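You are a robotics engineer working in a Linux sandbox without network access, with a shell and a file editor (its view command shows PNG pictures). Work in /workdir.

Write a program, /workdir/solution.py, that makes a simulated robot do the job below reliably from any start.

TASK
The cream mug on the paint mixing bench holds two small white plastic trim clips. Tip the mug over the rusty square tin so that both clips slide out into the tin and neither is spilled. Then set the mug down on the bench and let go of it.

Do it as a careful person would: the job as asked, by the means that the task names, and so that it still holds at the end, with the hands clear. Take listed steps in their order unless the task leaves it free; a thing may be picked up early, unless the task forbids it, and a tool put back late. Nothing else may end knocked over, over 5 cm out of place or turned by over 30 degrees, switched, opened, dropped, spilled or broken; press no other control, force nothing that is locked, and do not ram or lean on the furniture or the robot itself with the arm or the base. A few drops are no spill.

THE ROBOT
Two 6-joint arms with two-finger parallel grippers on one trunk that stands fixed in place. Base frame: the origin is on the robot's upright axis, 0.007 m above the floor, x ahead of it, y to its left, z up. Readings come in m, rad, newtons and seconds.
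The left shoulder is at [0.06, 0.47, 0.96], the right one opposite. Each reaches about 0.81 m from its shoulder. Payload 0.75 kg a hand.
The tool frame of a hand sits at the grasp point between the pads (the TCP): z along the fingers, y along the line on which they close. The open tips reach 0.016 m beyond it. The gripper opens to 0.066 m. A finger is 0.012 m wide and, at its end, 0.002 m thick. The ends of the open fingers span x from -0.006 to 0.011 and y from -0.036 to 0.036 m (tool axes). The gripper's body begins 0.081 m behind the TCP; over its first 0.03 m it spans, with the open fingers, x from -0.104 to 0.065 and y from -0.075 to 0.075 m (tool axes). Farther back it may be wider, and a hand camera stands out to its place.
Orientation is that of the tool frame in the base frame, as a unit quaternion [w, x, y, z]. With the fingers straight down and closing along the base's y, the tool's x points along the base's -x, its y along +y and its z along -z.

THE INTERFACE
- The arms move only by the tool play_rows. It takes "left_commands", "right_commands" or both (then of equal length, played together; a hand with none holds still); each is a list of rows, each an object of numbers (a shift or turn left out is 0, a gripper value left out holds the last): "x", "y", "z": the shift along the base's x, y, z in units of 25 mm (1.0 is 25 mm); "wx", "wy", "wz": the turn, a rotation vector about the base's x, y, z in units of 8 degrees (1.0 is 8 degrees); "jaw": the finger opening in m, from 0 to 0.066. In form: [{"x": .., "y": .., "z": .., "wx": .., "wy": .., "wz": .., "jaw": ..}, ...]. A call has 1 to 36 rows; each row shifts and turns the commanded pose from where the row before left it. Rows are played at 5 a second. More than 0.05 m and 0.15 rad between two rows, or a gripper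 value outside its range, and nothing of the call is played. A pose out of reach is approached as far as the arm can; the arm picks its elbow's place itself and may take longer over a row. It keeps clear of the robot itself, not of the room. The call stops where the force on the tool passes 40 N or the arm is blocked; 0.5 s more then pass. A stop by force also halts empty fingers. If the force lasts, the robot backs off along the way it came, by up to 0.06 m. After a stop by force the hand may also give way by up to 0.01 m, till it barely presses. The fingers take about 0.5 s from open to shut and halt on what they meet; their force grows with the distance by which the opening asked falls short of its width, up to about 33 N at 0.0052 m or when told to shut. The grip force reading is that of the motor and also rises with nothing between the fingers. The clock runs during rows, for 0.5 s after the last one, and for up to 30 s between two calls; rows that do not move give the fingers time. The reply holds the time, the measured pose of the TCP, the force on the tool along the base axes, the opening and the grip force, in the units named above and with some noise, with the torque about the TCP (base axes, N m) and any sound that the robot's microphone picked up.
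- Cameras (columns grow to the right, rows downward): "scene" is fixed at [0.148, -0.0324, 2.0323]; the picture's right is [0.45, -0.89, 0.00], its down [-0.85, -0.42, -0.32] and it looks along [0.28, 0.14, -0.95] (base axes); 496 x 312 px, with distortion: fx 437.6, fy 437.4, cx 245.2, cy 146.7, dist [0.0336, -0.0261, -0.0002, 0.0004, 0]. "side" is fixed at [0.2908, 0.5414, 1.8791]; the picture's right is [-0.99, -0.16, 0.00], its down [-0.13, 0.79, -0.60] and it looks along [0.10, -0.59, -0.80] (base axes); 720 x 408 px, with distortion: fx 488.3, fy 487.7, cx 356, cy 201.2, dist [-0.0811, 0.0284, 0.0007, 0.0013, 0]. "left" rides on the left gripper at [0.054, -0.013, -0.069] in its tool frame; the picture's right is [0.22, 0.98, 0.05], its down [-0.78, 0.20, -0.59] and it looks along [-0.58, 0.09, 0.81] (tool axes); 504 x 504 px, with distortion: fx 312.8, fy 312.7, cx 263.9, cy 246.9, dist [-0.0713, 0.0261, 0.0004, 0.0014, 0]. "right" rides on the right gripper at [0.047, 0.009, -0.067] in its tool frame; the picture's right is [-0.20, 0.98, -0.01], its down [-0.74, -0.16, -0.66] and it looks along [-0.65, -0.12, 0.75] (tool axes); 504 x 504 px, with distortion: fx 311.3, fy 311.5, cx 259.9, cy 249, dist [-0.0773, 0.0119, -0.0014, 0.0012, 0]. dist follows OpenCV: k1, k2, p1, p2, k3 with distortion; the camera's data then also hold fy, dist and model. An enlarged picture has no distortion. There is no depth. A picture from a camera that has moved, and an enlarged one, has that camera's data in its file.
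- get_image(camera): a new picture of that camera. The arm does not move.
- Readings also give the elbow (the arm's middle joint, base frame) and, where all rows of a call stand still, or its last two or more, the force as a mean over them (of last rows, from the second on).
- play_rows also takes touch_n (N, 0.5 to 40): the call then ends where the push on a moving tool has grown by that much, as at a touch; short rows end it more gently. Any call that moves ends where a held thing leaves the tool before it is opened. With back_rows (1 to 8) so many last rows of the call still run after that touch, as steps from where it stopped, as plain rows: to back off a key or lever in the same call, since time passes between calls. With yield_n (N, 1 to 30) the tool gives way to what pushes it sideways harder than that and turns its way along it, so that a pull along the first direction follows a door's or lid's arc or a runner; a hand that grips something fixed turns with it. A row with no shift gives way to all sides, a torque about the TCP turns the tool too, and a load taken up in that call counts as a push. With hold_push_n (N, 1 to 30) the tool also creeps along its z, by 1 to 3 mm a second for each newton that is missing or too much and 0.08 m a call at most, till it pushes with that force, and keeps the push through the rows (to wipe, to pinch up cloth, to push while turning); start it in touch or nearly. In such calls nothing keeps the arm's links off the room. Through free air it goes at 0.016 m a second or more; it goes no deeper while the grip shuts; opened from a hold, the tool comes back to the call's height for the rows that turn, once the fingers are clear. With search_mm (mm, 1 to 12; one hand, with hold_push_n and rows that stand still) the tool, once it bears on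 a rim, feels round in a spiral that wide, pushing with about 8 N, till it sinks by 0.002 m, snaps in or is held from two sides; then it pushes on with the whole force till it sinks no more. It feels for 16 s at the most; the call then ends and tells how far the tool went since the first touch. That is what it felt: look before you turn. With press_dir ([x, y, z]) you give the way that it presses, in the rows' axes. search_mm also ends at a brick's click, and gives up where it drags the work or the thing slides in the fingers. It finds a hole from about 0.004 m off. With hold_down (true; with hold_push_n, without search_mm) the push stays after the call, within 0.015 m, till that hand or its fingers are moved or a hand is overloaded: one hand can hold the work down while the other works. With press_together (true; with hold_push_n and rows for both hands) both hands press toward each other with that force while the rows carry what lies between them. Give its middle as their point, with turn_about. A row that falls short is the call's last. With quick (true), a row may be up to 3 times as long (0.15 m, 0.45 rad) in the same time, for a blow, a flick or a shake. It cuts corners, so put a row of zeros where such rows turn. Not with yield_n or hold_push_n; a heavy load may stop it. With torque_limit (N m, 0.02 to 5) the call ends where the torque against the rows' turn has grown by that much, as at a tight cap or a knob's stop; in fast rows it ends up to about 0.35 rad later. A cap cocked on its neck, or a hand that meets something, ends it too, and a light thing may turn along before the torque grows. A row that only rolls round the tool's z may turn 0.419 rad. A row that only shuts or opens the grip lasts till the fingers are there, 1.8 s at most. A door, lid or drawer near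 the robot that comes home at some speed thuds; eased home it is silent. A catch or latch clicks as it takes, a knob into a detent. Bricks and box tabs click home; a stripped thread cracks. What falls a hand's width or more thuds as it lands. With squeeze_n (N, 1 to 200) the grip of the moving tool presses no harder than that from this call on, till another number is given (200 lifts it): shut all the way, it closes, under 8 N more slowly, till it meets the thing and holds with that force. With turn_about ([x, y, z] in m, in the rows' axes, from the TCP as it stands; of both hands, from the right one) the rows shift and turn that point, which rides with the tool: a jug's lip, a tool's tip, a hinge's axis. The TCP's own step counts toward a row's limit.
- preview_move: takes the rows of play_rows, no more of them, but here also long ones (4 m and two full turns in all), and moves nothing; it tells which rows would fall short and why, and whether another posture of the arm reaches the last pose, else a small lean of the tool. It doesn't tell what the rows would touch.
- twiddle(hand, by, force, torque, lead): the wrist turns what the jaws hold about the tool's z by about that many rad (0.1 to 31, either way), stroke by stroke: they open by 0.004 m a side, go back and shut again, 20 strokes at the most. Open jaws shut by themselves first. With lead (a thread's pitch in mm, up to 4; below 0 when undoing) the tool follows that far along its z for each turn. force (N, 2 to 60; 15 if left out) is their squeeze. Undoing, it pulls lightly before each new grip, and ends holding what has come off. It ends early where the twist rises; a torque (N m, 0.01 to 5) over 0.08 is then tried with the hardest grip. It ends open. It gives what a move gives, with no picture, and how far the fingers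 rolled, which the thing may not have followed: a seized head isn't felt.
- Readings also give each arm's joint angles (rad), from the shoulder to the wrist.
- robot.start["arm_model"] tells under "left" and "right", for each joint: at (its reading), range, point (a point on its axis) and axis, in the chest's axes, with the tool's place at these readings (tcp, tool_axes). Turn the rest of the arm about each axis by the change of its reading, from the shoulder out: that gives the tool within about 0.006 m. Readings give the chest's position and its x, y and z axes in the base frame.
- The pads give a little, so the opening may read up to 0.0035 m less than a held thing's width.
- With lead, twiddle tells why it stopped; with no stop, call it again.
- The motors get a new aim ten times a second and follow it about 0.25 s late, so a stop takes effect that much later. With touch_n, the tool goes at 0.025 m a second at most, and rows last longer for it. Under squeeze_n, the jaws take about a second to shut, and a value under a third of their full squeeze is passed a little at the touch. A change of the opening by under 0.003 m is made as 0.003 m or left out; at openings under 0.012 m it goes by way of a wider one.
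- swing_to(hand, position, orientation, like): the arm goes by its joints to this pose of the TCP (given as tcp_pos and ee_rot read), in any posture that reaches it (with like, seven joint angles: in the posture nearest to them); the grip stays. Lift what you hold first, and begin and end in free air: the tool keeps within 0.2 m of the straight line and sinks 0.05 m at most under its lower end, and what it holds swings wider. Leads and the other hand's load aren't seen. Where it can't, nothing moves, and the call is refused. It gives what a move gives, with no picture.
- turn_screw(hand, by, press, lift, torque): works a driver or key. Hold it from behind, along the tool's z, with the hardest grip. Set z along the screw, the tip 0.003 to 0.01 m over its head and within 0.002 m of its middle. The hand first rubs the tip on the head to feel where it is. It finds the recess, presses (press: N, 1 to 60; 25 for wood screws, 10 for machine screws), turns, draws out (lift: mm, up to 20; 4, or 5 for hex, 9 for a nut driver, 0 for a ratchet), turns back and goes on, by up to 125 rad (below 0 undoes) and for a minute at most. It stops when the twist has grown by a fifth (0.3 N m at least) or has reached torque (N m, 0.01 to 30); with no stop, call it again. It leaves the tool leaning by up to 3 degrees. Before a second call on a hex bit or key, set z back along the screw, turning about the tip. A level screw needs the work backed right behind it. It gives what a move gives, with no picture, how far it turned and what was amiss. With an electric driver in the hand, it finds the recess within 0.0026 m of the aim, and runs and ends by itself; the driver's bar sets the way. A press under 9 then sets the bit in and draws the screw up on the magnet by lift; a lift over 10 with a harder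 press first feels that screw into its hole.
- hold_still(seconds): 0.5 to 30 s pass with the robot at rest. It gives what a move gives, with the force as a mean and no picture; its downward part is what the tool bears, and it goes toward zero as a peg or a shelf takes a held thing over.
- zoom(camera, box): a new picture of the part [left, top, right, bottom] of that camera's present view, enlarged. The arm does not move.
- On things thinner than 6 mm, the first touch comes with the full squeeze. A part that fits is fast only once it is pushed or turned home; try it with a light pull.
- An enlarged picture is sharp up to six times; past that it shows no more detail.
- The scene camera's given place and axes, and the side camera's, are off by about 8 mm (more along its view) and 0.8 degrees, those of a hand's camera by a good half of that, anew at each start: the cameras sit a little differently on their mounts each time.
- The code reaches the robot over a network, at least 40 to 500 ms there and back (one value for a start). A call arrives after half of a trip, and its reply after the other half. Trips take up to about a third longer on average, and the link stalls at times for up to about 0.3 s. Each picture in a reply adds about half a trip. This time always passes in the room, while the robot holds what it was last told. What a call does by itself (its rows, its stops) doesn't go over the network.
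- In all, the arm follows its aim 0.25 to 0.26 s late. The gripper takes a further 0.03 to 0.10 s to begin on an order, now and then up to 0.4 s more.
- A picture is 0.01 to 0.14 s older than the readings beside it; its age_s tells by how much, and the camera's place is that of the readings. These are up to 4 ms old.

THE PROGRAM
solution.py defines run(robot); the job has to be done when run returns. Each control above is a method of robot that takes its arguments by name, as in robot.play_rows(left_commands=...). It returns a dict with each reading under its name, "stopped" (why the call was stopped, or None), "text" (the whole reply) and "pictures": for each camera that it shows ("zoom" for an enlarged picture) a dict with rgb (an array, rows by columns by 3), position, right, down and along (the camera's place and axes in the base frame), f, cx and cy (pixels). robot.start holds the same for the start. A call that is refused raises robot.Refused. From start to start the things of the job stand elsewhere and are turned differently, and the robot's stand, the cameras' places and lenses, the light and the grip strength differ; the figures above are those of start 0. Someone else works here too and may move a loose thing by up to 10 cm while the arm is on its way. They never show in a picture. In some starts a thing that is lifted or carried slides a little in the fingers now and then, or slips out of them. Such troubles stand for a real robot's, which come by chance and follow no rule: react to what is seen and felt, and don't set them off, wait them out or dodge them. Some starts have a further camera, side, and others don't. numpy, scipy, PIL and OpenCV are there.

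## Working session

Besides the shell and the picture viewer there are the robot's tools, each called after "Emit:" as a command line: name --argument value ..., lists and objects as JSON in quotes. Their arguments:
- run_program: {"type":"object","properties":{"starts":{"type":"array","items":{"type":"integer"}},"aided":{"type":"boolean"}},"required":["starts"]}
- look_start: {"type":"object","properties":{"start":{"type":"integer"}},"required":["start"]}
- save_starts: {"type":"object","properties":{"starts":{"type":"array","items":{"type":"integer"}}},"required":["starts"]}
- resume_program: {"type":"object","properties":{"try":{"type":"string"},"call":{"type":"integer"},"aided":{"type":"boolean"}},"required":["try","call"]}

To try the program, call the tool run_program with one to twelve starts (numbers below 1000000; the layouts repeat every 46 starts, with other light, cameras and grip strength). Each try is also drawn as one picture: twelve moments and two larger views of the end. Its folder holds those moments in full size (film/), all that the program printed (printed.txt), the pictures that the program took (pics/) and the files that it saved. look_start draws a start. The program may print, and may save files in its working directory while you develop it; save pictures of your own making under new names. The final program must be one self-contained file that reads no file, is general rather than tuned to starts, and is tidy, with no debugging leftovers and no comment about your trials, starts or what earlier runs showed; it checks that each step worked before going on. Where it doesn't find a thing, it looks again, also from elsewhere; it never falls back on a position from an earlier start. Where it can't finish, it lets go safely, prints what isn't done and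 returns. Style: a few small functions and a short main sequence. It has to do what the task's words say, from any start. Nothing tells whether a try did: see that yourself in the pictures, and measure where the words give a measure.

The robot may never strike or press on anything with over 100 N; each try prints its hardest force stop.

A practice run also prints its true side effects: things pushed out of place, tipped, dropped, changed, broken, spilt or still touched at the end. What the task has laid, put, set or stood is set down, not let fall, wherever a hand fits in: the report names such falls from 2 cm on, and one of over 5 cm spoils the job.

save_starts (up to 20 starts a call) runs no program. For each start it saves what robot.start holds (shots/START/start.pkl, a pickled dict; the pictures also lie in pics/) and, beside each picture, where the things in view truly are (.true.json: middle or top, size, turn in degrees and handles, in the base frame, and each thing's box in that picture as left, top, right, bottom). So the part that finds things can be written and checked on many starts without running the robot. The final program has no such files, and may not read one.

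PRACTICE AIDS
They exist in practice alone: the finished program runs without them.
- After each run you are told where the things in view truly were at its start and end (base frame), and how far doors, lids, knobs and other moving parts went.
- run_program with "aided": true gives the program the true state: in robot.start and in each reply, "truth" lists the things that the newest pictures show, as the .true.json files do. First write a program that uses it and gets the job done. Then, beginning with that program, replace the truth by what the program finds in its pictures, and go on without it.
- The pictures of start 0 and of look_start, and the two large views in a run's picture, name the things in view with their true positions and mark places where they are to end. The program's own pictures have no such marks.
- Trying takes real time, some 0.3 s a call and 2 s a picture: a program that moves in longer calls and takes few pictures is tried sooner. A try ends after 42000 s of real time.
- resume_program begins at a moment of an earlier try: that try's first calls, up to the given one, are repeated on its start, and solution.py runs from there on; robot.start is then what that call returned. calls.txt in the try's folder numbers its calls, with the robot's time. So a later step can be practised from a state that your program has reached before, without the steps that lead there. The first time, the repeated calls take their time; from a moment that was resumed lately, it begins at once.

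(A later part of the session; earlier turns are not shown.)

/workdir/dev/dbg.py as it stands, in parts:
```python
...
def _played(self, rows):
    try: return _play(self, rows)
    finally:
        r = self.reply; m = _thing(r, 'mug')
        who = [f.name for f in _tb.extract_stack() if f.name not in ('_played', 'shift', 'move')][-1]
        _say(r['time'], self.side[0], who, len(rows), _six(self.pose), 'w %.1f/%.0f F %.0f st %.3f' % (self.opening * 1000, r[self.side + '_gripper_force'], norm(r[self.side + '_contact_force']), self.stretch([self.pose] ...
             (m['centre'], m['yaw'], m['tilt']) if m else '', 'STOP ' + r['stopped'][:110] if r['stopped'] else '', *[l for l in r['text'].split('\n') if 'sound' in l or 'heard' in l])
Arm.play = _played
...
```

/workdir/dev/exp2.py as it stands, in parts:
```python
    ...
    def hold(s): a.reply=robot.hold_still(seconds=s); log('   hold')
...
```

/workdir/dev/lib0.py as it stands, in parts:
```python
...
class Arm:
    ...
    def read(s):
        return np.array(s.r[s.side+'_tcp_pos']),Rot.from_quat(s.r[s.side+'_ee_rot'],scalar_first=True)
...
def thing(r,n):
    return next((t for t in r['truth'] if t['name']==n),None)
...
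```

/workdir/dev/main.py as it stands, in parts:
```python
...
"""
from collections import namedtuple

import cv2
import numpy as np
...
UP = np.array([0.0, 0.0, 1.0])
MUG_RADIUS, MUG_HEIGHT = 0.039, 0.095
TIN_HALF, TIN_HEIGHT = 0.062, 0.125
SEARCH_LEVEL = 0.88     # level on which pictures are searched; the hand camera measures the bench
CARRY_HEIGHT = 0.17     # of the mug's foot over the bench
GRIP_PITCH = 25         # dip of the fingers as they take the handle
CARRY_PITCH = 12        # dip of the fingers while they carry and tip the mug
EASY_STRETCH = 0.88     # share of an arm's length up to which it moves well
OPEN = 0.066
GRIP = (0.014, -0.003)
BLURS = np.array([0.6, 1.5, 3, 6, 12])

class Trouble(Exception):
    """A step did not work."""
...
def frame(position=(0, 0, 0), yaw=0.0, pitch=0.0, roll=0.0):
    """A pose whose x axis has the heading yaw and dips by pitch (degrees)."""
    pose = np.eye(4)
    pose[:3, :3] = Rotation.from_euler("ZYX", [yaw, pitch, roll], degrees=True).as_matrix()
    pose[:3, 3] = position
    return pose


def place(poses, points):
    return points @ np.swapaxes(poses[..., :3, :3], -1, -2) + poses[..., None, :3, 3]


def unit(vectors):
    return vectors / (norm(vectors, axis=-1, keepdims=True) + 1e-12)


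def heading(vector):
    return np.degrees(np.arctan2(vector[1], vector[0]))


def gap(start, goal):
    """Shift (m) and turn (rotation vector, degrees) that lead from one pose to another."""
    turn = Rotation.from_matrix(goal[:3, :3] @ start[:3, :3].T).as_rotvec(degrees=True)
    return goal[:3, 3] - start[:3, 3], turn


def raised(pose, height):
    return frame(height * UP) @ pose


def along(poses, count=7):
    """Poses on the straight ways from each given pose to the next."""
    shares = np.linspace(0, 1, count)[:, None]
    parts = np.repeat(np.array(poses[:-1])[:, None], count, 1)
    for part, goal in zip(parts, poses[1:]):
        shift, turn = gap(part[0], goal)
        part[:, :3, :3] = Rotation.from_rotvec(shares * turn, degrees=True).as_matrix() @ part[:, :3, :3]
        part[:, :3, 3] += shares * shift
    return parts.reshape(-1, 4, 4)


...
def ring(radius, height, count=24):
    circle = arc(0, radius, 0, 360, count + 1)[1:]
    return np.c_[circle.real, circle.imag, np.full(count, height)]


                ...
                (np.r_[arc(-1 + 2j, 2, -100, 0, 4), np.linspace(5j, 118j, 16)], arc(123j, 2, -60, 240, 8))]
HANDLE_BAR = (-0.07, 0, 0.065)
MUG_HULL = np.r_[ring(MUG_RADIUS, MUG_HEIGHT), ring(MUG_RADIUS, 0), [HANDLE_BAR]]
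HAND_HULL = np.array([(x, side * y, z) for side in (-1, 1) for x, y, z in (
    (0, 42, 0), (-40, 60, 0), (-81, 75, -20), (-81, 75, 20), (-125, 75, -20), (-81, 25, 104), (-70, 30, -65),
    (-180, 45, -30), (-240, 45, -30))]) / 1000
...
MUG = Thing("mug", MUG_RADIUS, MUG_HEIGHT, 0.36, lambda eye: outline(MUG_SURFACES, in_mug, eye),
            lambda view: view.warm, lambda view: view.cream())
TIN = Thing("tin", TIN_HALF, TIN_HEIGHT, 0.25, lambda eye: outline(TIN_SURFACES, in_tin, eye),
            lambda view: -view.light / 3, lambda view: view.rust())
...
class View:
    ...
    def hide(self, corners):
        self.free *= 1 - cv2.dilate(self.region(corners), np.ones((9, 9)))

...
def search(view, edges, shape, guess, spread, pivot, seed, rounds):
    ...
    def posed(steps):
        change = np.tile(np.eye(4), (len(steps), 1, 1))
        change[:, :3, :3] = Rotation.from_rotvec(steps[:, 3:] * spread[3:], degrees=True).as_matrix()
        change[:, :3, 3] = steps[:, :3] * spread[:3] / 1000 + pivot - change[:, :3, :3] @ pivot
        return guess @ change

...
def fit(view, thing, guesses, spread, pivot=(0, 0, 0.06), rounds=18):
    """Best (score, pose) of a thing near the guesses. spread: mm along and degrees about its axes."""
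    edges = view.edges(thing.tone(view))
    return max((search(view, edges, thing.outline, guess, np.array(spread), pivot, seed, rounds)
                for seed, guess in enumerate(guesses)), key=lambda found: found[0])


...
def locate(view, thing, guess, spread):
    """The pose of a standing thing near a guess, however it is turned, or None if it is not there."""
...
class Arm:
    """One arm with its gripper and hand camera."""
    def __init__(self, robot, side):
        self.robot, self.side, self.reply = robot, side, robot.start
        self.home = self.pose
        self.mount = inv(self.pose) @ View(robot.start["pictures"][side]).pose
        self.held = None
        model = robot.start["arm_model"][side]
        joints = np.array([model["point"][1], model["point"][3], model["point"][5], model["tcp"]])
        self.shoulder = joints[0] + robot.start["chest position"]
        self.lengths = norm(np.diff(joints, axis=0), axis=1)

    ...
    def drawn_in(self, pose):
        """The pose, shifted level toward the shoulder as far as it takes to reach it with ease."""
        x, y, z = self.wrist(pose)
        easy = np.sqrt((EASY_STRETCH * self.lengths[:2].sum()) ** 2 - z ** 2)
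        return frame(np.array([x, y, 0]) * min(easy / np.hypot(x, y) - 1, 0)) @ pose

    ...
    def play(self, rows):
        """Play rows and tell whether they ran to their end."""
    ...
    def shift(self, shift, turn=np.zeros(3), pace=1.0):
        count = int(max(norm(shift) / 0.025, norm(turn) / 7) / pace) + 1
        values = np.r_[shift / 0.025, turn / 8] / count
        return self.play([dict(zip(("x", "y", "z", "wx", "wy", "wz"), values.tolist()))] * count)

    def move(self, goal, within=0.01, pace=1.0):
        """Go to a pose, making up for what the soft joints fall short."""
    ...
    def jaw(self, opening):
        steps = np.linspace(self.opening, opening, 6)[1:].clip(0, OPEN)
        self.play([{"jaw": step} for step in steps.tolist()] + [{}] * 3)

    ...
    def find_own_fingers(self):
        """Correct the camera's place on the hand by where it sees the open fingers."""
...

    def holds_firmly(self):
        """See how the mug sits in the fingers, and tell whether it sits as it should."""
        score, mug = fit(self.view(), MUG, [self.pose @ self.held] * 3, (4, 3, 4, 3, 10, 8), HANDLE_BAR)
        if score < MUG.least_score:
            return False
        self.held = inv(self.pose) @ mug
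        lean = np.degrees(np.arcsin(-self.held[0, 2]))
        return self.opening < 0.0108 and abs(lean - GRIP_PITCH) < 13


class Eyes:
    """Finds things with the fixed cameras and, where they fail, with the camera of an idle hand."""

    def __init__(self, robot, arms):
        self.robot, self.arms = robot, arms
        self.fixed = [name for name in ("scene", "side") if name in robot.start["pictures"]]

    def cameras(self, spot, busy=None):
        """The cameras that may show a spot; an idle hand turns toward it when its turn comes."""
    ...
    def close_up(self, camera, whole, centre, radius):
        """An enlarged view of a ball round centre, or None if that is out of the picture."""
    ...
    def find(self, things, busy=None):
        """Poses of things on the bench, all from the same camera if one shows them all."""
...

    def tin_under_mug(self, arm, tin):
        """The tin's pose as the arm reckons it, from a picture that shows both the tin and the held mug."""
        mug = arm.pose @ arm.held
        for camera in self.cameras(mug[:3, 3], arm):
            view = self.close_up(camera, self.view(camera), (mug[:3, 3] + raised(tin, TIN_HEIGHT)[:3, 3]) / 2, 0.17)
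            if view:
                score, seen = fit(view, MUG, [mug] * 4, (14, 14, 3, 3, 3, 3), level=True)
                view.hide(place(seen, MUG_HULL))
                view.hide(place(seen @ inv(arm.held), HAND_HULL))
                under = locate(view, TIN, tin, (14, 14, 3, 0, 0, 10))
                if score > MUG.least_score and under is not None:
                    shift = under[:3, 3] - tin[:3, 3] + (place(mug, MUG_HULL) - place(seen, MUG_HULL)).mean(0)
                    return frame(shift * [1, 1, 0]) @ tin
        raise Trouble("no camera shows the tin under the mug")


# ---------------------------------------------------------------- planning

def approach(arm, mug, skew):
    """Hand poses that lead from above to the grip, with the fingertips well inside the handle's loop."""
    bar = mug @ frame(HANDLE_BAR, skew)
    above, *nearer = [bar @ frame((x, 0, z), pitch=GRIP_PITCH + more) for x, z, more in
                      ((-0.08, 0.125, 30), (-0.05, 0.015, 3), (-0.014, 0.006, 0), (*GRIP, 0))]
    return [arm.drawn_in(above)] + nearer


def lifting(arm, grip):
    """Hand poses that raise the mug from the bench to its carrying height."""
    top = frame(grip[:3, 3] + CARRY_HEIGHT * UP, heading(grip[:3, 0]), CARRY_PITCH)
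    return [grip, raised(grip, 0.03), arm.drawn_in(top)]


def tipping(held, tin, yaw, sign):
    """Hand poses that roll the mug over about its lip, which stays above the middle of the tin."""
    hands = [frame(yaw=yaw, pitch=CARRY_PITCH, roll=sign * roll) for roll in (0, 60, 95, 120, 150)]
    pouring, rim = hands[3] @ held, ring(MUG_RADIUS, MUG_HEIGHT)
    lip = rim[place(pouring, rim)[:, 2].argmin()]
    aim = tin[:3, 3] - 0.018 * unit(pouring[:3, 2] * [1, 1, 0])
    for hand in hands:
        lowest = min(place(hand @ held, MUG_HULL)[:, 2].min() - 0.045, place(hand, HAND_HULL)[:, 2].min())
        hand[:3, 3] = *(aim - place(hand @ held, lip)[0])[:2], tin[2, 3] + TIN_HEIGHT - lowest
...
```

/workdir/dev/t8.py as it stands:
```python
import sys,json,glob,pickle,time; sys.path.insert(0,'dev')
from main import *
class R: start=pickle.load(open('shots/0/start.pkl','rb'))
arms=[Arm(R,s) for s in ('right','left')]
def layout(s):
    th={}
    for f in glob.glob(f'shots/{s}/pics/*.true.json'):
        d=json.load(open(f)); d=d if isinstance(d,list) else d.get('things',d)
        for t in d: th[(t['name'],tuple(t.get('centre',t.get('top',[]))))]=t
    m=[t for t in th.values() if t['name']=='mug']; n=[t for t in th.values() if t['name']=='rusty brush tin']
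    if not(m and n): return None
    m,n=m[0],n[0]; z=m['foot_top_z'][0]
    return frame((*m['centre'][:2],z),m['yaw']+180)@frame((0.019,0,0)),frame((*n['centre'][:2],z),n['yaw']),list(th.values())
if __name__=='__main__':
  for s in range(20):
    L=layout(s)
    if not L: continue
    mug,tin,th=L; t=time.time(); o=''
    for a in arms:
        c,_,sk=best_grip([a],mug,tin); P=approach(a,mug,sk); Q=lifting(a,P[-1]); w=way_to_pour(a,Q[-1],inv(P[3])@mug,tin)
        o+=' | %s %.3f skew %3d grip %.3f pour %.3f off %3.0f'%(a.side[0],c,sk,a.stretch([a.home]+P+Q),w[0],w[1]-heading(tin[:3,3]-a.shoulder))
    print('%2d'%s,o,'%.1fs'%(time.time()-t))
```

```bash
cd /workdir && python3 - <<'E'
import re
s=open('dev/main.py').read()

def sub(a,b,count=1):
    global s
    assert s.count(a)>=1,a
    s=s.replace(a,b,count)

sub('''CARRY_HEIGHT = 0.17     # of the mug's foot over the bench
GRIP_PITCH = 25         # dip of the fingers as they take the handle
CARRY_PITCH = 12        # dip of the fingers while they carry and tip the mug
EASY_STRETCH = 0.88     # share of an arm's length up to which it moves well
OPEN = 0.066
GRIP = (0.014, -0.003)
''','''CARRY_HEIGHT = 0.18     # of the mug's foot over the bench
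GRIP_PITCH = 30         # dip of the fingers as they take the handle
CARRY_PITCH = 10        # dip of the fingers while they carry and tip the mug
LEAST_PITCH = 15        # dip of the fingers that keeps the hand off the bench
TILTS = (60, 85, 105, 118, 133)  # of the mug on its way over
EASY_STRETCH = 0.88     # share of an arm's length up to which it moves well
OPEN = 0.066
CLIPS = 2
ATTEMPTS = 9
''')
sub('''def along(poses''','''def hinge(point, pitch):
    """A turn about the y axis through a point."""
    return frame(point, pitch=pitch) @ inv(frame(point))


def tilt(pose):
    return np.degrees(np.arccos(min(pose[2, 2], 1)))


def lean(held):
    """The dip of the fingers in the frame of the mug that they hold."""
    return np.degrees(np.arctan2(-held[0, 2], held[2, 2]))


def along(poses''')
sub('''HANDLE_BAR = (-0.07, 0, 0.065)
''','''HANDLE_BAR, FAR_EDGE = (-0.068, 0, 0.07), (MUG_RADIUS - 0.002, 0, 0)
''')
sub('''        change[:, :3, 3] = steps[:, :3] * spread[:3] / 1000 + pivot''','''        change[:, :3, 3] = steps[:, :3] * spread[:3] / 1000 @ guess[:3, :3] + pivot''')
sub('spread: mm along and degrees about its axes.','spread: mm along the base\'s axes, degrees about its own.')
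sub('''        self.held = None
        model''','''        self.held = None        # pose of the mug in the hand's frame
        model''')
i=s.index('    def holds_firmly'); j=s.index('class Eyes')
s=s[:i]+'''    def see_grip(self):
        """See how the mug sits in the fingers. One that has swung all the way down covers the camera."""
        swings = [self.pose @ self.held @ hinge(HANDLE_BAR, lean(self.held) - dip)
                  for dip in (lean(self.held), 30, 10, -10, -30, -55)]
        score, mug = fit(self.view(), MUG, swings, (4, 4, 4, 3, 8, 8), HANDLE_BAR)
        self.held = inv(self.pose) @ (mug if score > MUG.least_score else swings[-1])

    def check_grip(self, least_lean):
        self.see_grip()
        if lean(self.held) < least_lean:
            raise Trouble("the mug has turned in the fingers")

    def sink(self, height):
        """Go down in small steps till the bench takes the load, near this height."""
        for _ in range(int((self.pose[2, 3] - height + 0.04) / 0.004)):
            before = self.pose[2, 3]
            self.shift(-0.004 * UP)
            rest = self.pose[2, 3] - height
            if rest < -0.008 or rest < 0.012 and before - self.pose[2, 3] < 0.0012:
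                return

    def retire(self):
        """Let go, draw the fingers back and go home over the top of everything."""
        self.held = None
        self.jaw(OPEN)
        self.shift(0.01 * UP - 0.07 * self.pose[:3, 0], pace=0.6)
        x, y, z = self.pose[:3, 3]
        above = frame((x, y, max(z, SEARCH_LEVEL + 0.21)), heading(self.pose[:3, 0]), GRIP_PITCH + 30)
        self.move(self.drawn_in(above), 0.02)
        self.move(self.home, 0.03)


'''+s[j:]
i=s.index('    def tin_under_mug')
s=s[:i]+'''    def tin_under_mug(self, arm, tin):
        """The tin's pose as the arm reckons it, from a picture of both the tin and the held mug, or None."""
        mug = arm.pose @ arm.held
        for camera in self.cameras(mug[:3, 3], arm):
            view = self.close_up(camera, self.view(camera), raised(tin, TIN_HEIGHT)[:3, 3], 0.19)
            if view:
                score, seen = fit(view, MUG, [mug] * 4, (14, 14, 3, 3, 3, 3))
                view.hide(place(seen, MUG_HULL))
                view.hide(place(seen @ inv(arm.held), HAND_HULL))
                under = locate(view, TIN, tin, (20, 20, 3, 0, 0, 10))
                if score > MUG.least_score and under is not None:
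                    under[:3, 3] += (place(mug, MUG_HULL) - place(seen, MUG_HULL)).mean(0)
                    return raised(under, tin[2, 3] - under[2, 3])
        return None

    def clips_in(self, thing, pose):
        """Count the clips on the floor of the mug or the tin, with a hand camera from straight above."""
        arm = min(self.arms.values(), key=lambda arm: norm(arm.shoulder - pose[:3, 3]))
        way = min((looking_down(arm, pose, sign) for sign in (-1, 1)), key=arm.stretch)
        for step in way[1:]:
            arm.move(step, 0.015)
        view = self.close_up(arm.side, arm.view(), pose[:3, 3], 0.17)
        score, seen = fit(view, thing, [pose] * 4, (15, 15, 8, 3, 3, 5))
        for step in way[-2::-1]:
            arm.move(step, 0.03)
        return 2


# ---------------------------------------------------------------- planning

def approach(arm, mug, skew):
    """Hand poses that lead from above to the grip, with the fingertips well inside the handle's loop."""
    bar = mug @ frame(HANDLE_BAR, skew)
    above, *nearer = [bar @ frame((x, 0, z), pitch=GRIP_PITCH + more) for x, z, more in
                      ((-0.08, 0.12, 25), (-0.052, 0.012, 0), (-0.016, 0.003, 0), (0.017, -0.005, 0))]
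    return [arm.drawn_in(above)] + nearer


def carrying(arm, grip):
    """The hand's pose when it has raised the mug from the bench to its carrying height."""
    return arm.drawn_in(frame(grip[:3, 3] + CARRY_HEIGHT * UP, heading(grip[:3, 0]), CARRY_PITCH))


def tipping(held, tin, yaw, sign):
    """Hand poses that roll the mug over about its lip, which stays above the middle of the tin."""
    dips = np.radians([lean(held), CARRY_PITCH])
    rolls = np.arccos(np.clip((np.cos(np.radians(TILTS)) - np.sin(dips).prod()) / np.cos(dips).prod(), -0.87, 1))
    hands = [frame(yaw=yaw, pitch=CARRY_PITCH, roll=sign * roll) for roll in np.degrees(rolls)]
    pouring, rim = hands[2] @ held, ring(MUG_RADIUS, MUG_HEIGHT)
    lip = rim[place(pouring, rim)[:, 2].argmin()]
    aim = tin[:3, 3] - 0.018 * unit(pouring[:3, 2] * [1, 1, 0])
    for hand in hands:
        lowest = min(place(hand @ held, MUG_HULL)[:, 2].min() - 0.045, place(hand, HAND_HULL)[:, 2].min())
        hand[:3, 3] = *(aim - place(hand @ held, lip)[0])[:2], tin[2, 3] + TIN_HEIGHT - lowest
    return hands


def landing(arm, spot, skew):
    """Hand poses from the mug's first touch to its rest. One that has swung down rolls upright over its far edge."""
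    swing = max(LEAST_PITCH - lean(arm.held), 0)
    spot = spot @ frame(yaw=skew - heading(arm.held[0]))
    poses = [spot @ hinge(FAR_EDGE, 0.65 * swing * (1 - share)) @ hinge(HANDLE_BAR, swing * share) @ inv(arm.held)
             for share in np.linspace(0, 1, 1 + int(np.ceil(swing / 15)))]
    return arm.drawn_in(poses[0]) @ inv(poses[0]) @ poses


def looking_down(arm, pose, sign):
    """Hand poses that lead from home to where the hand camera looks down on a thing."""
    bearing = heading(pose[:3, 3] - arm.shoulder)
    over = frame(yaw=bearing, pitch=50, roll=sign * 150)
    over[:3, 3] = pose[:3, 3] + 0.29 * UP - (over @ arm.mount)[:3, 3]
    return [arm.home, frame((arm.home[:3, 3] + over[:3, 3]) / 2, bearing, 70, sign * 75), arm.drawn_in(over)]


def way_to_pour(arm, start, held, tin):
    """The heading and sense of the roll that suit an arm best: (stretch, yaw, sign)."""
    bearing = heading(tin[:3, 3] - arm.shoulder)
    ways = [(bearing + sign * offset, sign) for offset in (30, 23, 40, 55, 17) for sign in (-1, 1)]
    rated = [(max(arm.stretch([start] + tipping(held, tin, *way)), EASY_STRETCH), *way) for way in ways]
    return min(rated, key=lambda way: way[0])


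def strain(arm, mug, skew, tin, spot=None):
    """How near its limits an arm gets as it takes the mug and pours, or only shifts the mug to a spot."""
    poses = approach(arm, mug, skew)
    held = inv(poses[-1]) @ mug
    poses += [carrying(arm, poses[-1])] if spot is None else approach(arm, spot, skew)[::-1]
    hull = place(inv(tin) @ along(poses), HAND_HULL)
    room = np.maximum(abs(hull[..., :2]).max(-1) - TIN_HALF, hull[..., 2] - TIN_HEIGHT).min()
    stretch = max(arm.stretch([arm.home] + poses), EASY_STRETCH)
    if spot is None and stretch < 1:
        stretch = max(stretch, way_to_pour(arm, poses[-1], held, tin)[0])
    return stretch + (skew / 80) ** 2 + 100 * max(0.025 - room, 0) ** 2


def best_grip(arms, mug, tin, spot=None, skews=range(-15, 16, 5)):
    """The arm and the fingers' skew against the handle that need the least strain: (strain, arm, skew)."""
    return min(((strain(arm, mug, skew, tin, spot), arm, skew) for arm in arms.values() for skew in skews),
               key=lambda grip: grip[0])


def plan(arms, mug, tin):
    """(arm, skew, spot). Where no arm reaches both things well, the mug is first shifted to a spot between them."""
    ways = [(*best_grip(arms, mug, tin), None)]
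    if ways[0][0] > EASY_STRETCH + 0.04:
        between = tin[:3, 3] - mug[:3, 3]
        for far, near, yaw in product(np.arange(0, norm(between) - 0.11, 0.03), (0, 0.03, 0.06), (-20, -10, 0, 15)):
            spot = frame(mug[:3, 3] + far * unit(between) - [near, 0, 0], yaw)
            if abs(inv(tin) @ spot)[:2, 3].max() > TIN_HALF + MUG_RADIUS + 0.025:
                first, arm, skew = best_grip(arms, mug, tin, spot)
                second = best_grip(arms, spot, tin, skews=[0])[0]
                ways.append((first + second - EASY_STRETCH + 0.04 + 0.05 * far + 0.2 * near, arm, skew, spot))
    least, *way = min(ways, key=lambda way: way[0])
    if least > 1.1:
        raise Trouble("the mug or the tin is out of reach")
    return way


# ---------------------------------------------------------------- the steps

def take(arm, mug, skew):
    """Close in on the handle, looking again after each step, and grip it. Returns where the mug stood."""
    arm.move(arm.home, 0.03)
    for step, (within, slack) in enumerate(((0.01, 20), (0.005, 12), (0.003, 7), (0.002, 5))):
        for look in range(3):
            arm.move(approach(arm, mug, skew)[step], within, 0.6 if step else 1)
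            if step < 2 and look == 0:
                arm.find_own_fingers()
            mug = locate(arm.view(), MUG, mug, (slack, slack, 0.7 * slack, 2.5, 2.5, 5))
            if mug is None:
                raise Trouble("the mug is not where it was")
            off, turn = gap(arm.pose, approach(arm, mug, skew)[step])
            if norm(off) > 0.004 * slack or norm(turn) > 15:
                raise Trouble("the mug is not where it was")
            if norm(off) < (0.003 if step == 3 else 6 * within):
                break
    arm.held = inv(arm.pose) @ mug
    return mug


def lift(arm):
    """Raise the mug to its carrying height, making sure that it stays firm in the fingers."""
    top = carrying(arm, arm.pose)
    arm.move(raised(arm.pose, 0.03), pace=0.5)
    arm.check_grip(GRIP_PITCH - 15)
    arm.move(top)
    arm.check_grip(0)


def aim(arm, eyes, tin):
    """Bring the mug over the tin, still short of spilling. Returns the tin's pose and the way to pour."""
    start = arm.pose
    for _ in range(3):
        stretch, *way = way_to_pour(arm, start, arm.held, tin)
        if stretch > 0.97:
            raise Trouble("the tin is out of reach")
        for _ in range(3):
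            arm.move(tipping(arm.held, tin, *way)[0])
            arm.check_grip(-20)
            expected, tin = tin, eyes.tin_under_mug(arm, tin)
            if tin is None or norm(gap(expected, tin)[0]) > 0.05:
                break
            if norm(gap(expected, tin)[0]) < 0.02:
                return tin, way
        arm.move(start)
        tin, = eyes.find([TIN], arm)
        tin[2, 3] = expected[2, 3]
    raise Trouble("no camera shows the tin under the mug")


def pour(arm, tin, way):
    """Tip the mug slowly, give the clips time to slide out, and tip it back."""
    poses = tipping(arm.held, tin, *way)
    for pose in poses[1:]:
        arm.move(pose, 0.008, 0.7)
    arm.play([{}] * 5)
    arm.see_grip()
    reached = tilt(arm.pose @ arm.held)
    arm.move(raised(poses[1], 0.02), 0.02)
    if reached < TILTS[-2]:
        raise Trouble("the mug did not tip far enough")


def set_down(arm, spot, skew):
    """Lower the mug till it stands upright on the spot."""
    if arm.pose[2, 3] > spot[2, 3] + CARRY_HEIGHT:
        arm.move(carrying(arm, landing(arm, spot, skew)[0]), 0.015)
    for _ in range(3):
        arm.see_grip()
        poses = landing(arm, spot, skew)
        arm.move(raised(poses[0], 0.025), 0.006, 0.7)
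        arm.sink(poses[0][2, 3])
        for before, after in zip(poses, poses[1:]):
            arm.shift(*gap(before, after), pace=0.4)
        arm.see_grip()
        mug = inv(spot) @ arm.pose @ arm.held
        if tilt(mug) < 15 and place(mug, MUG_HULL)[:, 2].min() < 0.013:
            return
    raise Trouble("the mug does not stand upright")


def handle(arms, eyes, mug, tin):
    """Take the mug, pour or only shift it, and in any case set it down and let go."""
    arm, skew, spot = plan(arms, mug, tin)
    try:
        stood = take(arm, mug, skew)
        offset = frame(gap(mug, stood)[0])
        try:
            arm.jaw(0)
            arm.check_grip(GRIP_PITCH - 15)
            if spot is None:
                lift(arm)
                tin, way = aim(arm, eyes, offset @ tin)
                eyes.tipped = True
                pour(arm, tin, way)
            else:
                arm.move(raised(arm.pose, 0.025), pace=0.5)
                stood = frame(gap(mug, spot)[0]) @ stood @ frame(yaw=gap(mug, spot)[1][2])
        finally:
            if arm.opening > 0.004:
                set_down(arm, stood, skew)
    finally:
        arm.retire()


def run(robot):
    arms = {side: Arm(robot, side) for side in ("right", "left")}
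    eyes = Eyes(robot, arms)
    eyes.tipped = False
    for _ in range(ATTEMPTS):
        try:
            mug, tin = eyes.find([MUG, TIN])
            if eyes.tipped:
                eyes.clips_in(TIN, tin)
                eyes.clips_in(MUG, mug)
                return
            handle(arms, eyes, mug, tin)
        except (Trouble, robot.Refused) as trouble:
            print("Trouble:", trouble)
            if "no camera shows the mug" in str(trouble):
                return
'''
sub('from collections import namedtuple\n','from collections import namedtuple\nfrom itertools import product\n')
open('dev/main.py','w').write(s)
E
cat > dev/t11.py <<'E'
import sys; sys.path.insert(0,'dev')
from t8 import *
from multiprocessing import Pool
A={a.side:a for a in arms}
def one(s):
    L=layout(s)
    if not L: return ''
    mug,tin,th=L; t=time.time(); o='%2d direct %.3f'%(s,best_grip(A,mug,tin)[0])
    try:
        a,sk,spot=plan(A,mug,tin); o+=' %s skew %d strain %.3f'%(a.side,sk,strain(a,mug,sk,tin,spot))
        if spot is not None:
            c,b,sk2=best_grip(A,spot,tin); o+=' spot %s yaw %.0f tin dist %.3f then %s %d %.3f'%(np.round(gap(mug,spot)[0][:2],3),heading(spot[:3,0]),norm(gap(spot,tin)[0]),b.side,sk2,c)
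    except Trouble as e: o+=str(e)
    for p in (tin,mug):
        arm=min(arms,key=lambda a:norm(a.shoulder-p[:3,3])); o+=' look %s %.2f %.2f'%(arm.side[0],*[arm.stretch(looking_down(arm,p,g)) for g in(-1,1)])
    return o+' %.1fs'%(time.time()-t)
if __name__=='__main__':
    for o in Pool(4).map(one,range(20)): print(o)
E
nproc; OMP_NUM_THREADS=1 python3 dev/t11.py; ls shots/*/pics/*side.png | wc -l; ls shots/460057/pics
```

```text
2
 0 direct 0.880 left skew 0 strain 0.880 look l 0.79 0.81 look l 0.88 0.88 0.4s
 1 direct 0.884 right skew -5 strain 0.884 look l 0.88 0.88 look r 0.88 0.86 0.1s
 2 direct 0.880 left skew 0 strain 0.880 look l 0.79 0.81 look r 0.88 0.88 0.3s
 3 direct 0.893 right skew 0 strain 0.893 look l 0.88 0.88 look r 0.88 0.88 0.2s

 5 direct 0.880 right skew 0 strain 0.880 look l 0.77 0.77 look r 0.80 0.79 0.4s
 6 direct 0.992 right skew 5 strain 0.884 spot [-0.02   0.118] yaw 0 tin dist 0.164 then left 0 0.880 look l 0.82 0.84 look r 0.88 0.88 4.4s
 7 direct 0.880 right skew 0 strain 0.880 look l 0.88 0.88 look r 0.79 0.78 0.2s
 8 direct 0.985 right skew 0 strain 0.880 spot [-0.056  0.06 ] yaw -10 tin dist 0.191 then left 0 0.880 look l 0.88 0.88 look r 0.88 0.88 3.0s
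 9 direct 0.880 right skew 0 strain 0.880 look l 0.88 0.88 look r 0.86 0.85 0.4s
10 direct 0.880 right skew 0 strain 0.880 look l 0.84 0.86 look r 0.88 0.88 0.4s
11 direct 0.880 right skew 0 strain 0.880 look l 0.88 0.88 look r 0.77 0.77 0.3s
12 direct 0.977 right skew 0 strain 0.880 spot [0.007 0.029] yaw -20 tin dist 0.274 then left 0 0.882 look l 0.88 0.88 look r 0.87 0.86 4.6s
13 direct 0.906 left skew -10 strain 0.906 look l 0.88 0.88 look l 0.88 0.88 0.2s
14 direct 0.880 right skew 0 strain 0.880 look l 0.77 0.79 look r 0.84 0.83 0.3s
15 direct 1.091 right skew 5 strain 0.929 spot [-0.098  0.176] yaw 0 tin dist 0.158 then left 0 0.880 look l 0.88 0.88 look r 0.88 0.88 4.3s
16 direct 0.941 right skew 10 strain 0.941 look l 0.88 0.88 look r 0.88 0.88 1.1s
17 direct 0.880 right skew 0 strain 0.880 look l 0.77 0.77 look r 0.88 0.87 0.2s
18 direct 0.880 right skew 0 strain 0.880 look l 0.88 0.88 look r 0.86 0.85 0.2s
19 direct 0.885 left skew 5 strain 0.885 look l 0.80 0.82 look l 0.88 0.88 0.4s
40
000_left.json
000_left.png
000_left.true.json
000_right.json
000_right.png
000_right.true.json
000_scene.json
000_scene.png
000_scene.true.json
000_side.json
000_side.png
000_side.true.json
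```

```bash
cd /workdir && sed -i "s/'STOP ' + r\['stopped'\]\[:110\]/'STOP ' + r['stopped'][:70]/" dev/dbg.py && cat dev/main.py dev/dbg.py > solution.py && python3 -c "import ast;ast.parse(open('solution.py').read())"
```

```text
(no output)
```

Emit:
run_program --starts '[0,1,6,13,14,17]' --aided true

```text
start 0: the program ran to its end; ended at 109 s after 68 calls; force stops 0; side effects: none; picture: runs/013_start0/film.png
truly, at the start (base frame, m): mug middle [0.481, 0.006, 0.92], turned 174.0 degrees; rusty brush tin middle [0.477, 0.16, 0.935], turned -106.0 degrees; trim clip middle [0.511, 0.002, 0.889], turned -96.0 degrees; masking tape roll middle [0.334, 0.512, 0.885], turned -90.0 degrees; spray gun cup middle [0.332, 0.666, 0.93], turned -104.0 degrees; masking tape roll middle [0.395, 0.32, 0.885], turned -140.0 degrees; spray gun cup middle [0.471, 0.661, 0.93], turned -105.0 degrees; gun washer start button middle [0.572, 0.698, 0.943], slid to -0.0 (shut 0.0, open 0.004); engine enamel tin middle [0.346, 0.811, 0.922], turned -105.0 degrees; mixing cup middle [0.6, -0.283, 0.928], turned -92.0 degrees; stirring stick middle [0.33, -0.148, 0.877], turned -86.0 degrees; mixing bench middle drawer middle [0.421, 0.503, 0.733], slid to 0.0268 (shut 0.0, open 0.336)
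truly, at the end (base frame, m): mug middle [0.483, 0.009, 0.92], turned 174.0 degrees; rusty brush tin middle [0.477, 0.16, 0.935], turned -106.0 degrees; trim clip middle [0.463, 0.209, 0.884], turned 94.0 degrees; trim clip middle [0.44, 0.215, 0.882], turned 60.0 degrees; masking tape roll middle [0.334, 0.512, 0.885], turned -90.0 degrees; spray gun cup middle [0.332, 0.666, 0.93], turned -104.0 degrees; masking tape roll middle [0.395, 0.32, 0.885], turned -140.0 degrees; spray gun cup middle [0.471, 0.661, 0.93], turned -105.0 degrees; gun washer start button middle [0.572, 0.698, 0.943], slid to -0.0 (shut 0.0, open 0.004); engine enamel tin middle [0.346, 0.811, 0.922], turned -105.0 degrees; mixing cup middle [0.6, -0.283, 0.928], turned -92.0 degrees; stirring stick middle [0.33, -0.148, 0.877], turned -86.0 degrees; mixing bench middle drawer middle [0.421, 0.503, 0.733], slid to 0.0268 (shut 0.0, open 0.336)
truly, parts that move: gun washer start button slides from 0 (shut) to 4 (open) mm: -0 at the start, -0 to -0 on the way, -0 at the end; mixing bench middle drawer slides from 0 (shut) to 336 (open) mm: 26.8 at the start, 26.8 to 26.8 on the way, 26.8 at the end; mixing bench right drawer slides from 0 (shut) to 336 (open) mm: 0 at the start, 0 to 0 on the way, 0 at the end; kitchen scale tare button slides from 0 (shut) to 2 (open) mm: -0 at the start, -0 to -0 on the way, -0 at the end

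start 1: the program ran to its end; ended at 105 s after 74 calls; force stops 0; side effects: none; picture: runs/013_start1/film.png
truly, at the start (base frame, m): mug middle [0.534, -0.216, 0.934], turned -159.0 degrees; rusty brush tin middle [0.449, 0.017, 0.949], turned 62.0 degrees; trim clip middle [0.539, -0.214, 0.902], turned -69.0 degrees; trim clip middle [0.563, -0.205, 0.902], turned -69.0 degrees; masking tape roll middle [0.296, 0.472, 0.899], turned -83.0 degrees; spray gun cup middle [0.273, 0.625, 0.944], turned -96.0 degrees; spray gun cup middle [0.412, 0.639, 0.944], turned -98.0 degrees; masking tape roll middle [0.32, 0.303, 0.899], turned -94.0 degrees; stirring stick middle [0.431, -0.367, 0.89], turned -23.0 degrees; engine enamel tin middle [0.268, 0.77, 0.935], turned -98.0 degrees
truly, at the end (base frame, m): mug middle [0.538, -0.213, 0.934], turned -157.0 degrees; rusty brush tin middle [0.449, 0.017, 0.949], turned 62.0 degrees; trim clip middle [0.5, 0.022, 0.895], turned -96.0 degrees; trim clip middle [0.41, -0.009, 0.895], turned 104.0 degrees; masking tape roll middle [0.296, 0.472, 0.899], turned -83.0 degrees; spray gun cup middle [0.273, 0.625, 0.944], turned -96.0 degrees; spray gun cup middle [0.412, 0.639, 0.944], turned -98.0 degrees; masking tape roll middle [0.32, 0.303, 0.899], turned -94.0 degrees; stirring stick middle [0.431, -0.367, 0.89], turned -23.0 degrees; engine enamel tin middle [0.268, 0.77, 0.935], turned -98.0 degrees
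truly, parts that move: mixing bench right drawer slides from 0 (shut) to 336 (open) mm: 0 at the start, 0 to 0 on the way, 0 at the end; kitchen scale tare button slides from 0 (shut) to 2 (open) mm: -0 at the start, -0 to -0 on the way, -0 at the end

start 6: the program ran to its end; ended at 180 s after 107 calls; force stops 0; side effects: none; picture: runs/013_start6/film.png
truly, at the start (base frame, m): mug middle [0.526, -0.113, 0.929], turned 177.0 degrees; rusty brush tin middle [0.497, 0.166, 0.944], turned -88.0 degrees; trim clip middle [0.531, -0.113, 0.898], turned -93.0 degrees; trim clip middle [0.557, -0.114, 0.898], turned -93.0 degrees; masking tape roll middle [0.337, 0.495, 0.894], turned -60.0 degrees; masking tape roll middle [0.342, 0.357, 0.894], turned -96.0 degrees; stirring stick middle [0.388, -0.341, 0.886], turned -70.0 degrees; spray gun cup middle [0.316, 0.707, 0.939], turned -76.0 degrees; spray gun cup middle [0.469, 0.664, 0.939], turned -70.0 degrees; kitchen scale tare button middle [0.598, 0.356, 0.901], slid to -0.0 (shut 0.0, open 0.002); gun washer start button middle [0.54, 0.737, 0.952], slid to -0.0 (shut 0.0, open 0.004); engine enamel tin middle [0.303, 0.825, 0.931], turned -99.0 degrees; mixing bench middle drawer middle [0.397, 0.525, 0.742], slid to 0.0394 (shut 0.0, open 0.336)
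truly, at the end (base frame, m): mug middle [0.516, -0.021, 0.929], turned 170.0 degrees; rusty brush tin middle [0.497, 0.166, 0.944], turned -88.0 degrees; trim clip middle [0.526, 0.159, 0.891], turned -114.0 degrees; trim clip middle [0.527, 0.199, 0.891], turned -62.0 degrees; masking tape roll middle [0.337, 0.495, 0.894], turned -60.0 degrees; masking tape roll middle [0.342, 0.357, 0.894], turned -96.0 degrees; stirring stick middle [0.388, -0.341, 0.886], turned -70.0 degrees; spray gun cup middle [0.316, 0.707, 0.939], turned -76.0 degrees; spray gun cup middle [0.469, 0.664, 0.939], turned -70.0 degrees; kitchen scale tare button middle [0.598, 0.356, 0.901], slid to -0.0 (shut 0.0, open 0.002); gun washer start button middle [0.54, 0.737, 0.952], slid to -0.0 (shut 0.0, open 0.004); engine enamel tin middle [0.303, 0.825, 0.931], turned -99.0 degrees; mixing bench middle drawer middle [0.397, 0.525, 0.742], slid to 0.0394 (shut 0.0, open 0.336)
truly, parts that move: kitchen scale tare button slides from 0 (shut) to 2 (open) mm: -0 at the start, -0 to -0 on the way, -0 at the end; gun washer start button slides from 0 (shut) to 4 (open) mm: -0 at the start, -0 to -0 on the way, -0 at the end; mixing bench middle drawer slides from 0 (shut) to 336 (open) mm: 39.4 at the start, 39.4 to 39.4 on the way, 39.4 at the end; mixing bench right drawer slides from 0 (shut) to 336 (open) mm: 44.6 at the start, 44.6 to 44.6 on the way, 44.6 at the end

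start 13: the program ran to its end; ended at 111 s after 69 calls; force stops 0; side effects: none; picture: runs/013_start13/film.png
truly, at the start (base frame, m): mug middle [0.572, 0.005, 0.921], turned 179.0 degrees; rusty brush tin middle [0.587, 0.203, 0.936], turned 120.0 degrees; masking tape roll middle [0.427, 0.478, 0.886], turned -151.0 degrees; masking tape roll middle [0.408, 0.707, 0.886], turned -36.0 degrees; spray gun cup middle [0.362, 0.842, 0.931], turned -100.0 degrees
truly, at the end (base frame, m): mug middle [0.573, 0.01, 0.921], turned 170.0 degrees; rusty brush tin middle [0.587, 0.203, 0.936], turned 120.0 degrees; masking tape roll middle [0.427, 0.478, 0.886], turned -151.0 degrees; masking tape roll middle [0.408, 0.707, 0.886], turned -36.0 degrees; spray gun cup middle [0.362, 0.842, 0.931], turned -100.0 degrees
truly, parts that move: mixing bench right drawer slides from 0 (shut) to 336 (open) mm: 60.1 at the start, 60.1 to 60.1 on the way, 60.1 at the end

start 14: the program ran to its end; ended at 115 s after 78 calls; force stops 0; side effects: none; picture: runs/013_start14/film.png
truly, at the start (base frame, m): mug middle [0.465, -0.142, 0.926], turned 172.0 degrees; rusty brush tin middle [0.397, 0.102, 0.941], turned 112.0 degrees; trim clip middle [0.47, -0.143, 0.894], turned -98.0 degrees; trim clip middle [0.496, -0.147, 0.894], turned -98.0 degrees; masking tape roll middle [0.404, 0.512, 0.891], turned -93.0 degrees; spray gun cup middle [0.409, 0.667, 0.936], turned -107.0 degrees; stirring stick middle [0.41, -0.324, 0.882], turned -73.0 degrees; masking tape roll middle [0.448, 0.336, 0.891], turned -110.0 degrees; mixing cup middle [0.58, -0.328, 0.933], turned -135.0 degrees; spray gun cup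 middle [0.548, 0.655, 0.936], turned -108.0 degrees; engine enamel tin middle [0.43, 0.811, 0.927], turned -108.0 degrees
truly, at the end (base frame, m): mug middle [0.47, -0.14, 0.926], turned 175.0 degrees; rusty brush tin middle [0.397, 0.102, 0.941], turned 112.0 degrees; trim clip middle [0.366, 0.062, 0.887], turned -80.0 degrees; trim clip middle [0.388, 0.044, 0.887], turned 106.0 degrees; masking tape roll middle [0.404, 0.512, 0.891], turned -93.0 degrees; spray gun cup middle [0.409, 0.667, 0.936], turned -107.0 degrees; stirring stick middle [0.41, -0.324, 0.882], turned -73.0 degrees; masking tape roll middle [0.448, 0.336, 0.891], turned -110.0 degrees; spray gun cup middle [0.548, 0.655, 0.936], turned -108.0 degrees; mixing cup middle [0.58, -0.328, 0.933], turned -135.0 degrees; engine enamel tin middle [0.43, 0.811, 0.927], turned -108.0 degrees
truly, parts that move: mixing bench right drawer slides from 0 (shut) to 336 (open) mm: 0 at the start, 0 to 0 on the way, 0 at the end; kitchen scale tare button slides from 0 (shut) to 2 (open) mm: -0 at the start, -0 to -0 on the way, -0 at the end

start 17: the program ran to its end; ended at 105 s after 90 calls; force stops 0; side effects: mug tipped; trim clip on the floor; trim clip on the floor; picture: runs/013_start17/film.png
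truly, at the start (base frame, m): mug middle [0.489, -0.12, 0.922], turned -175.0 degrees; rusty brush tin middle [0.408, 0.132, 0.937], turned 20.0 degrees; trim clip middle [0.494, -0.12, 0.89], turned -85.0 degrees; trim clip middle [0.52, -0.118, 0.89], turned -85.0 degrees; masking tape roll middle [0.387, 0.492, 0.887], turned -89.0 degrees; spray gun cup middle [0.383, 0.646, 0.932], turned -103.0 degrees; masking tape roll middle [0.41, 0.354, 0.887], turned -69.0 degrees; stirring stick middle [0.387, -0.254, 0.878], turned -81.0 degrees; spray gun cup middle [0.522, 0.643, 0.932], turned -104.0 degrees; engine enamel tin middle [0.395, 0.791, 0.923], turned -105.0 degrees; gun washer start button middle [0.622, 0.681, 0.944], slid to -0.0 (shut 0.0, open 0.004)
truly, at the end (base frame, m): mug middle [0.116, -0.412, 0.025], turned -162.0 degrees; rusty brush tin middle [0.408, 0.132, 0.937], turned 20.0 degrees; masking tape roll middle [0.387, 0.492, 0.887], turned -89.0 degrees; spray gun cup middle [0.383, 0.646, 0.932], turned -103.0 degrees; masking tape roll middle [0.41, 0.354, 0.887], turned -69.0 degrees; spray gun cup middle [0.522, 0.643, 0.932], turned -104.0 degrees; stirring stick middle [0.387, -0.254, 0.878], turned -81.0 degrees; engine enamel tin middle [0.395, 0.791, 0.923], turned -105.0 degrees
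truly, parts that move: gun washer start button slides from 0 (shut) to 4 (open) mm: -0 at the start, -0 to -0 on the way, -0 at the end; kitchen scale tare button slides from 0 (shut) to 2 (open) mm: -0 at the start, -0 to -0 on the way, -0 at the end
Trouble: the mug has turned in the fingers
Trouble: the mug slipped out of the fingers
Trouble: no camera shows the mug standing on the bench
```

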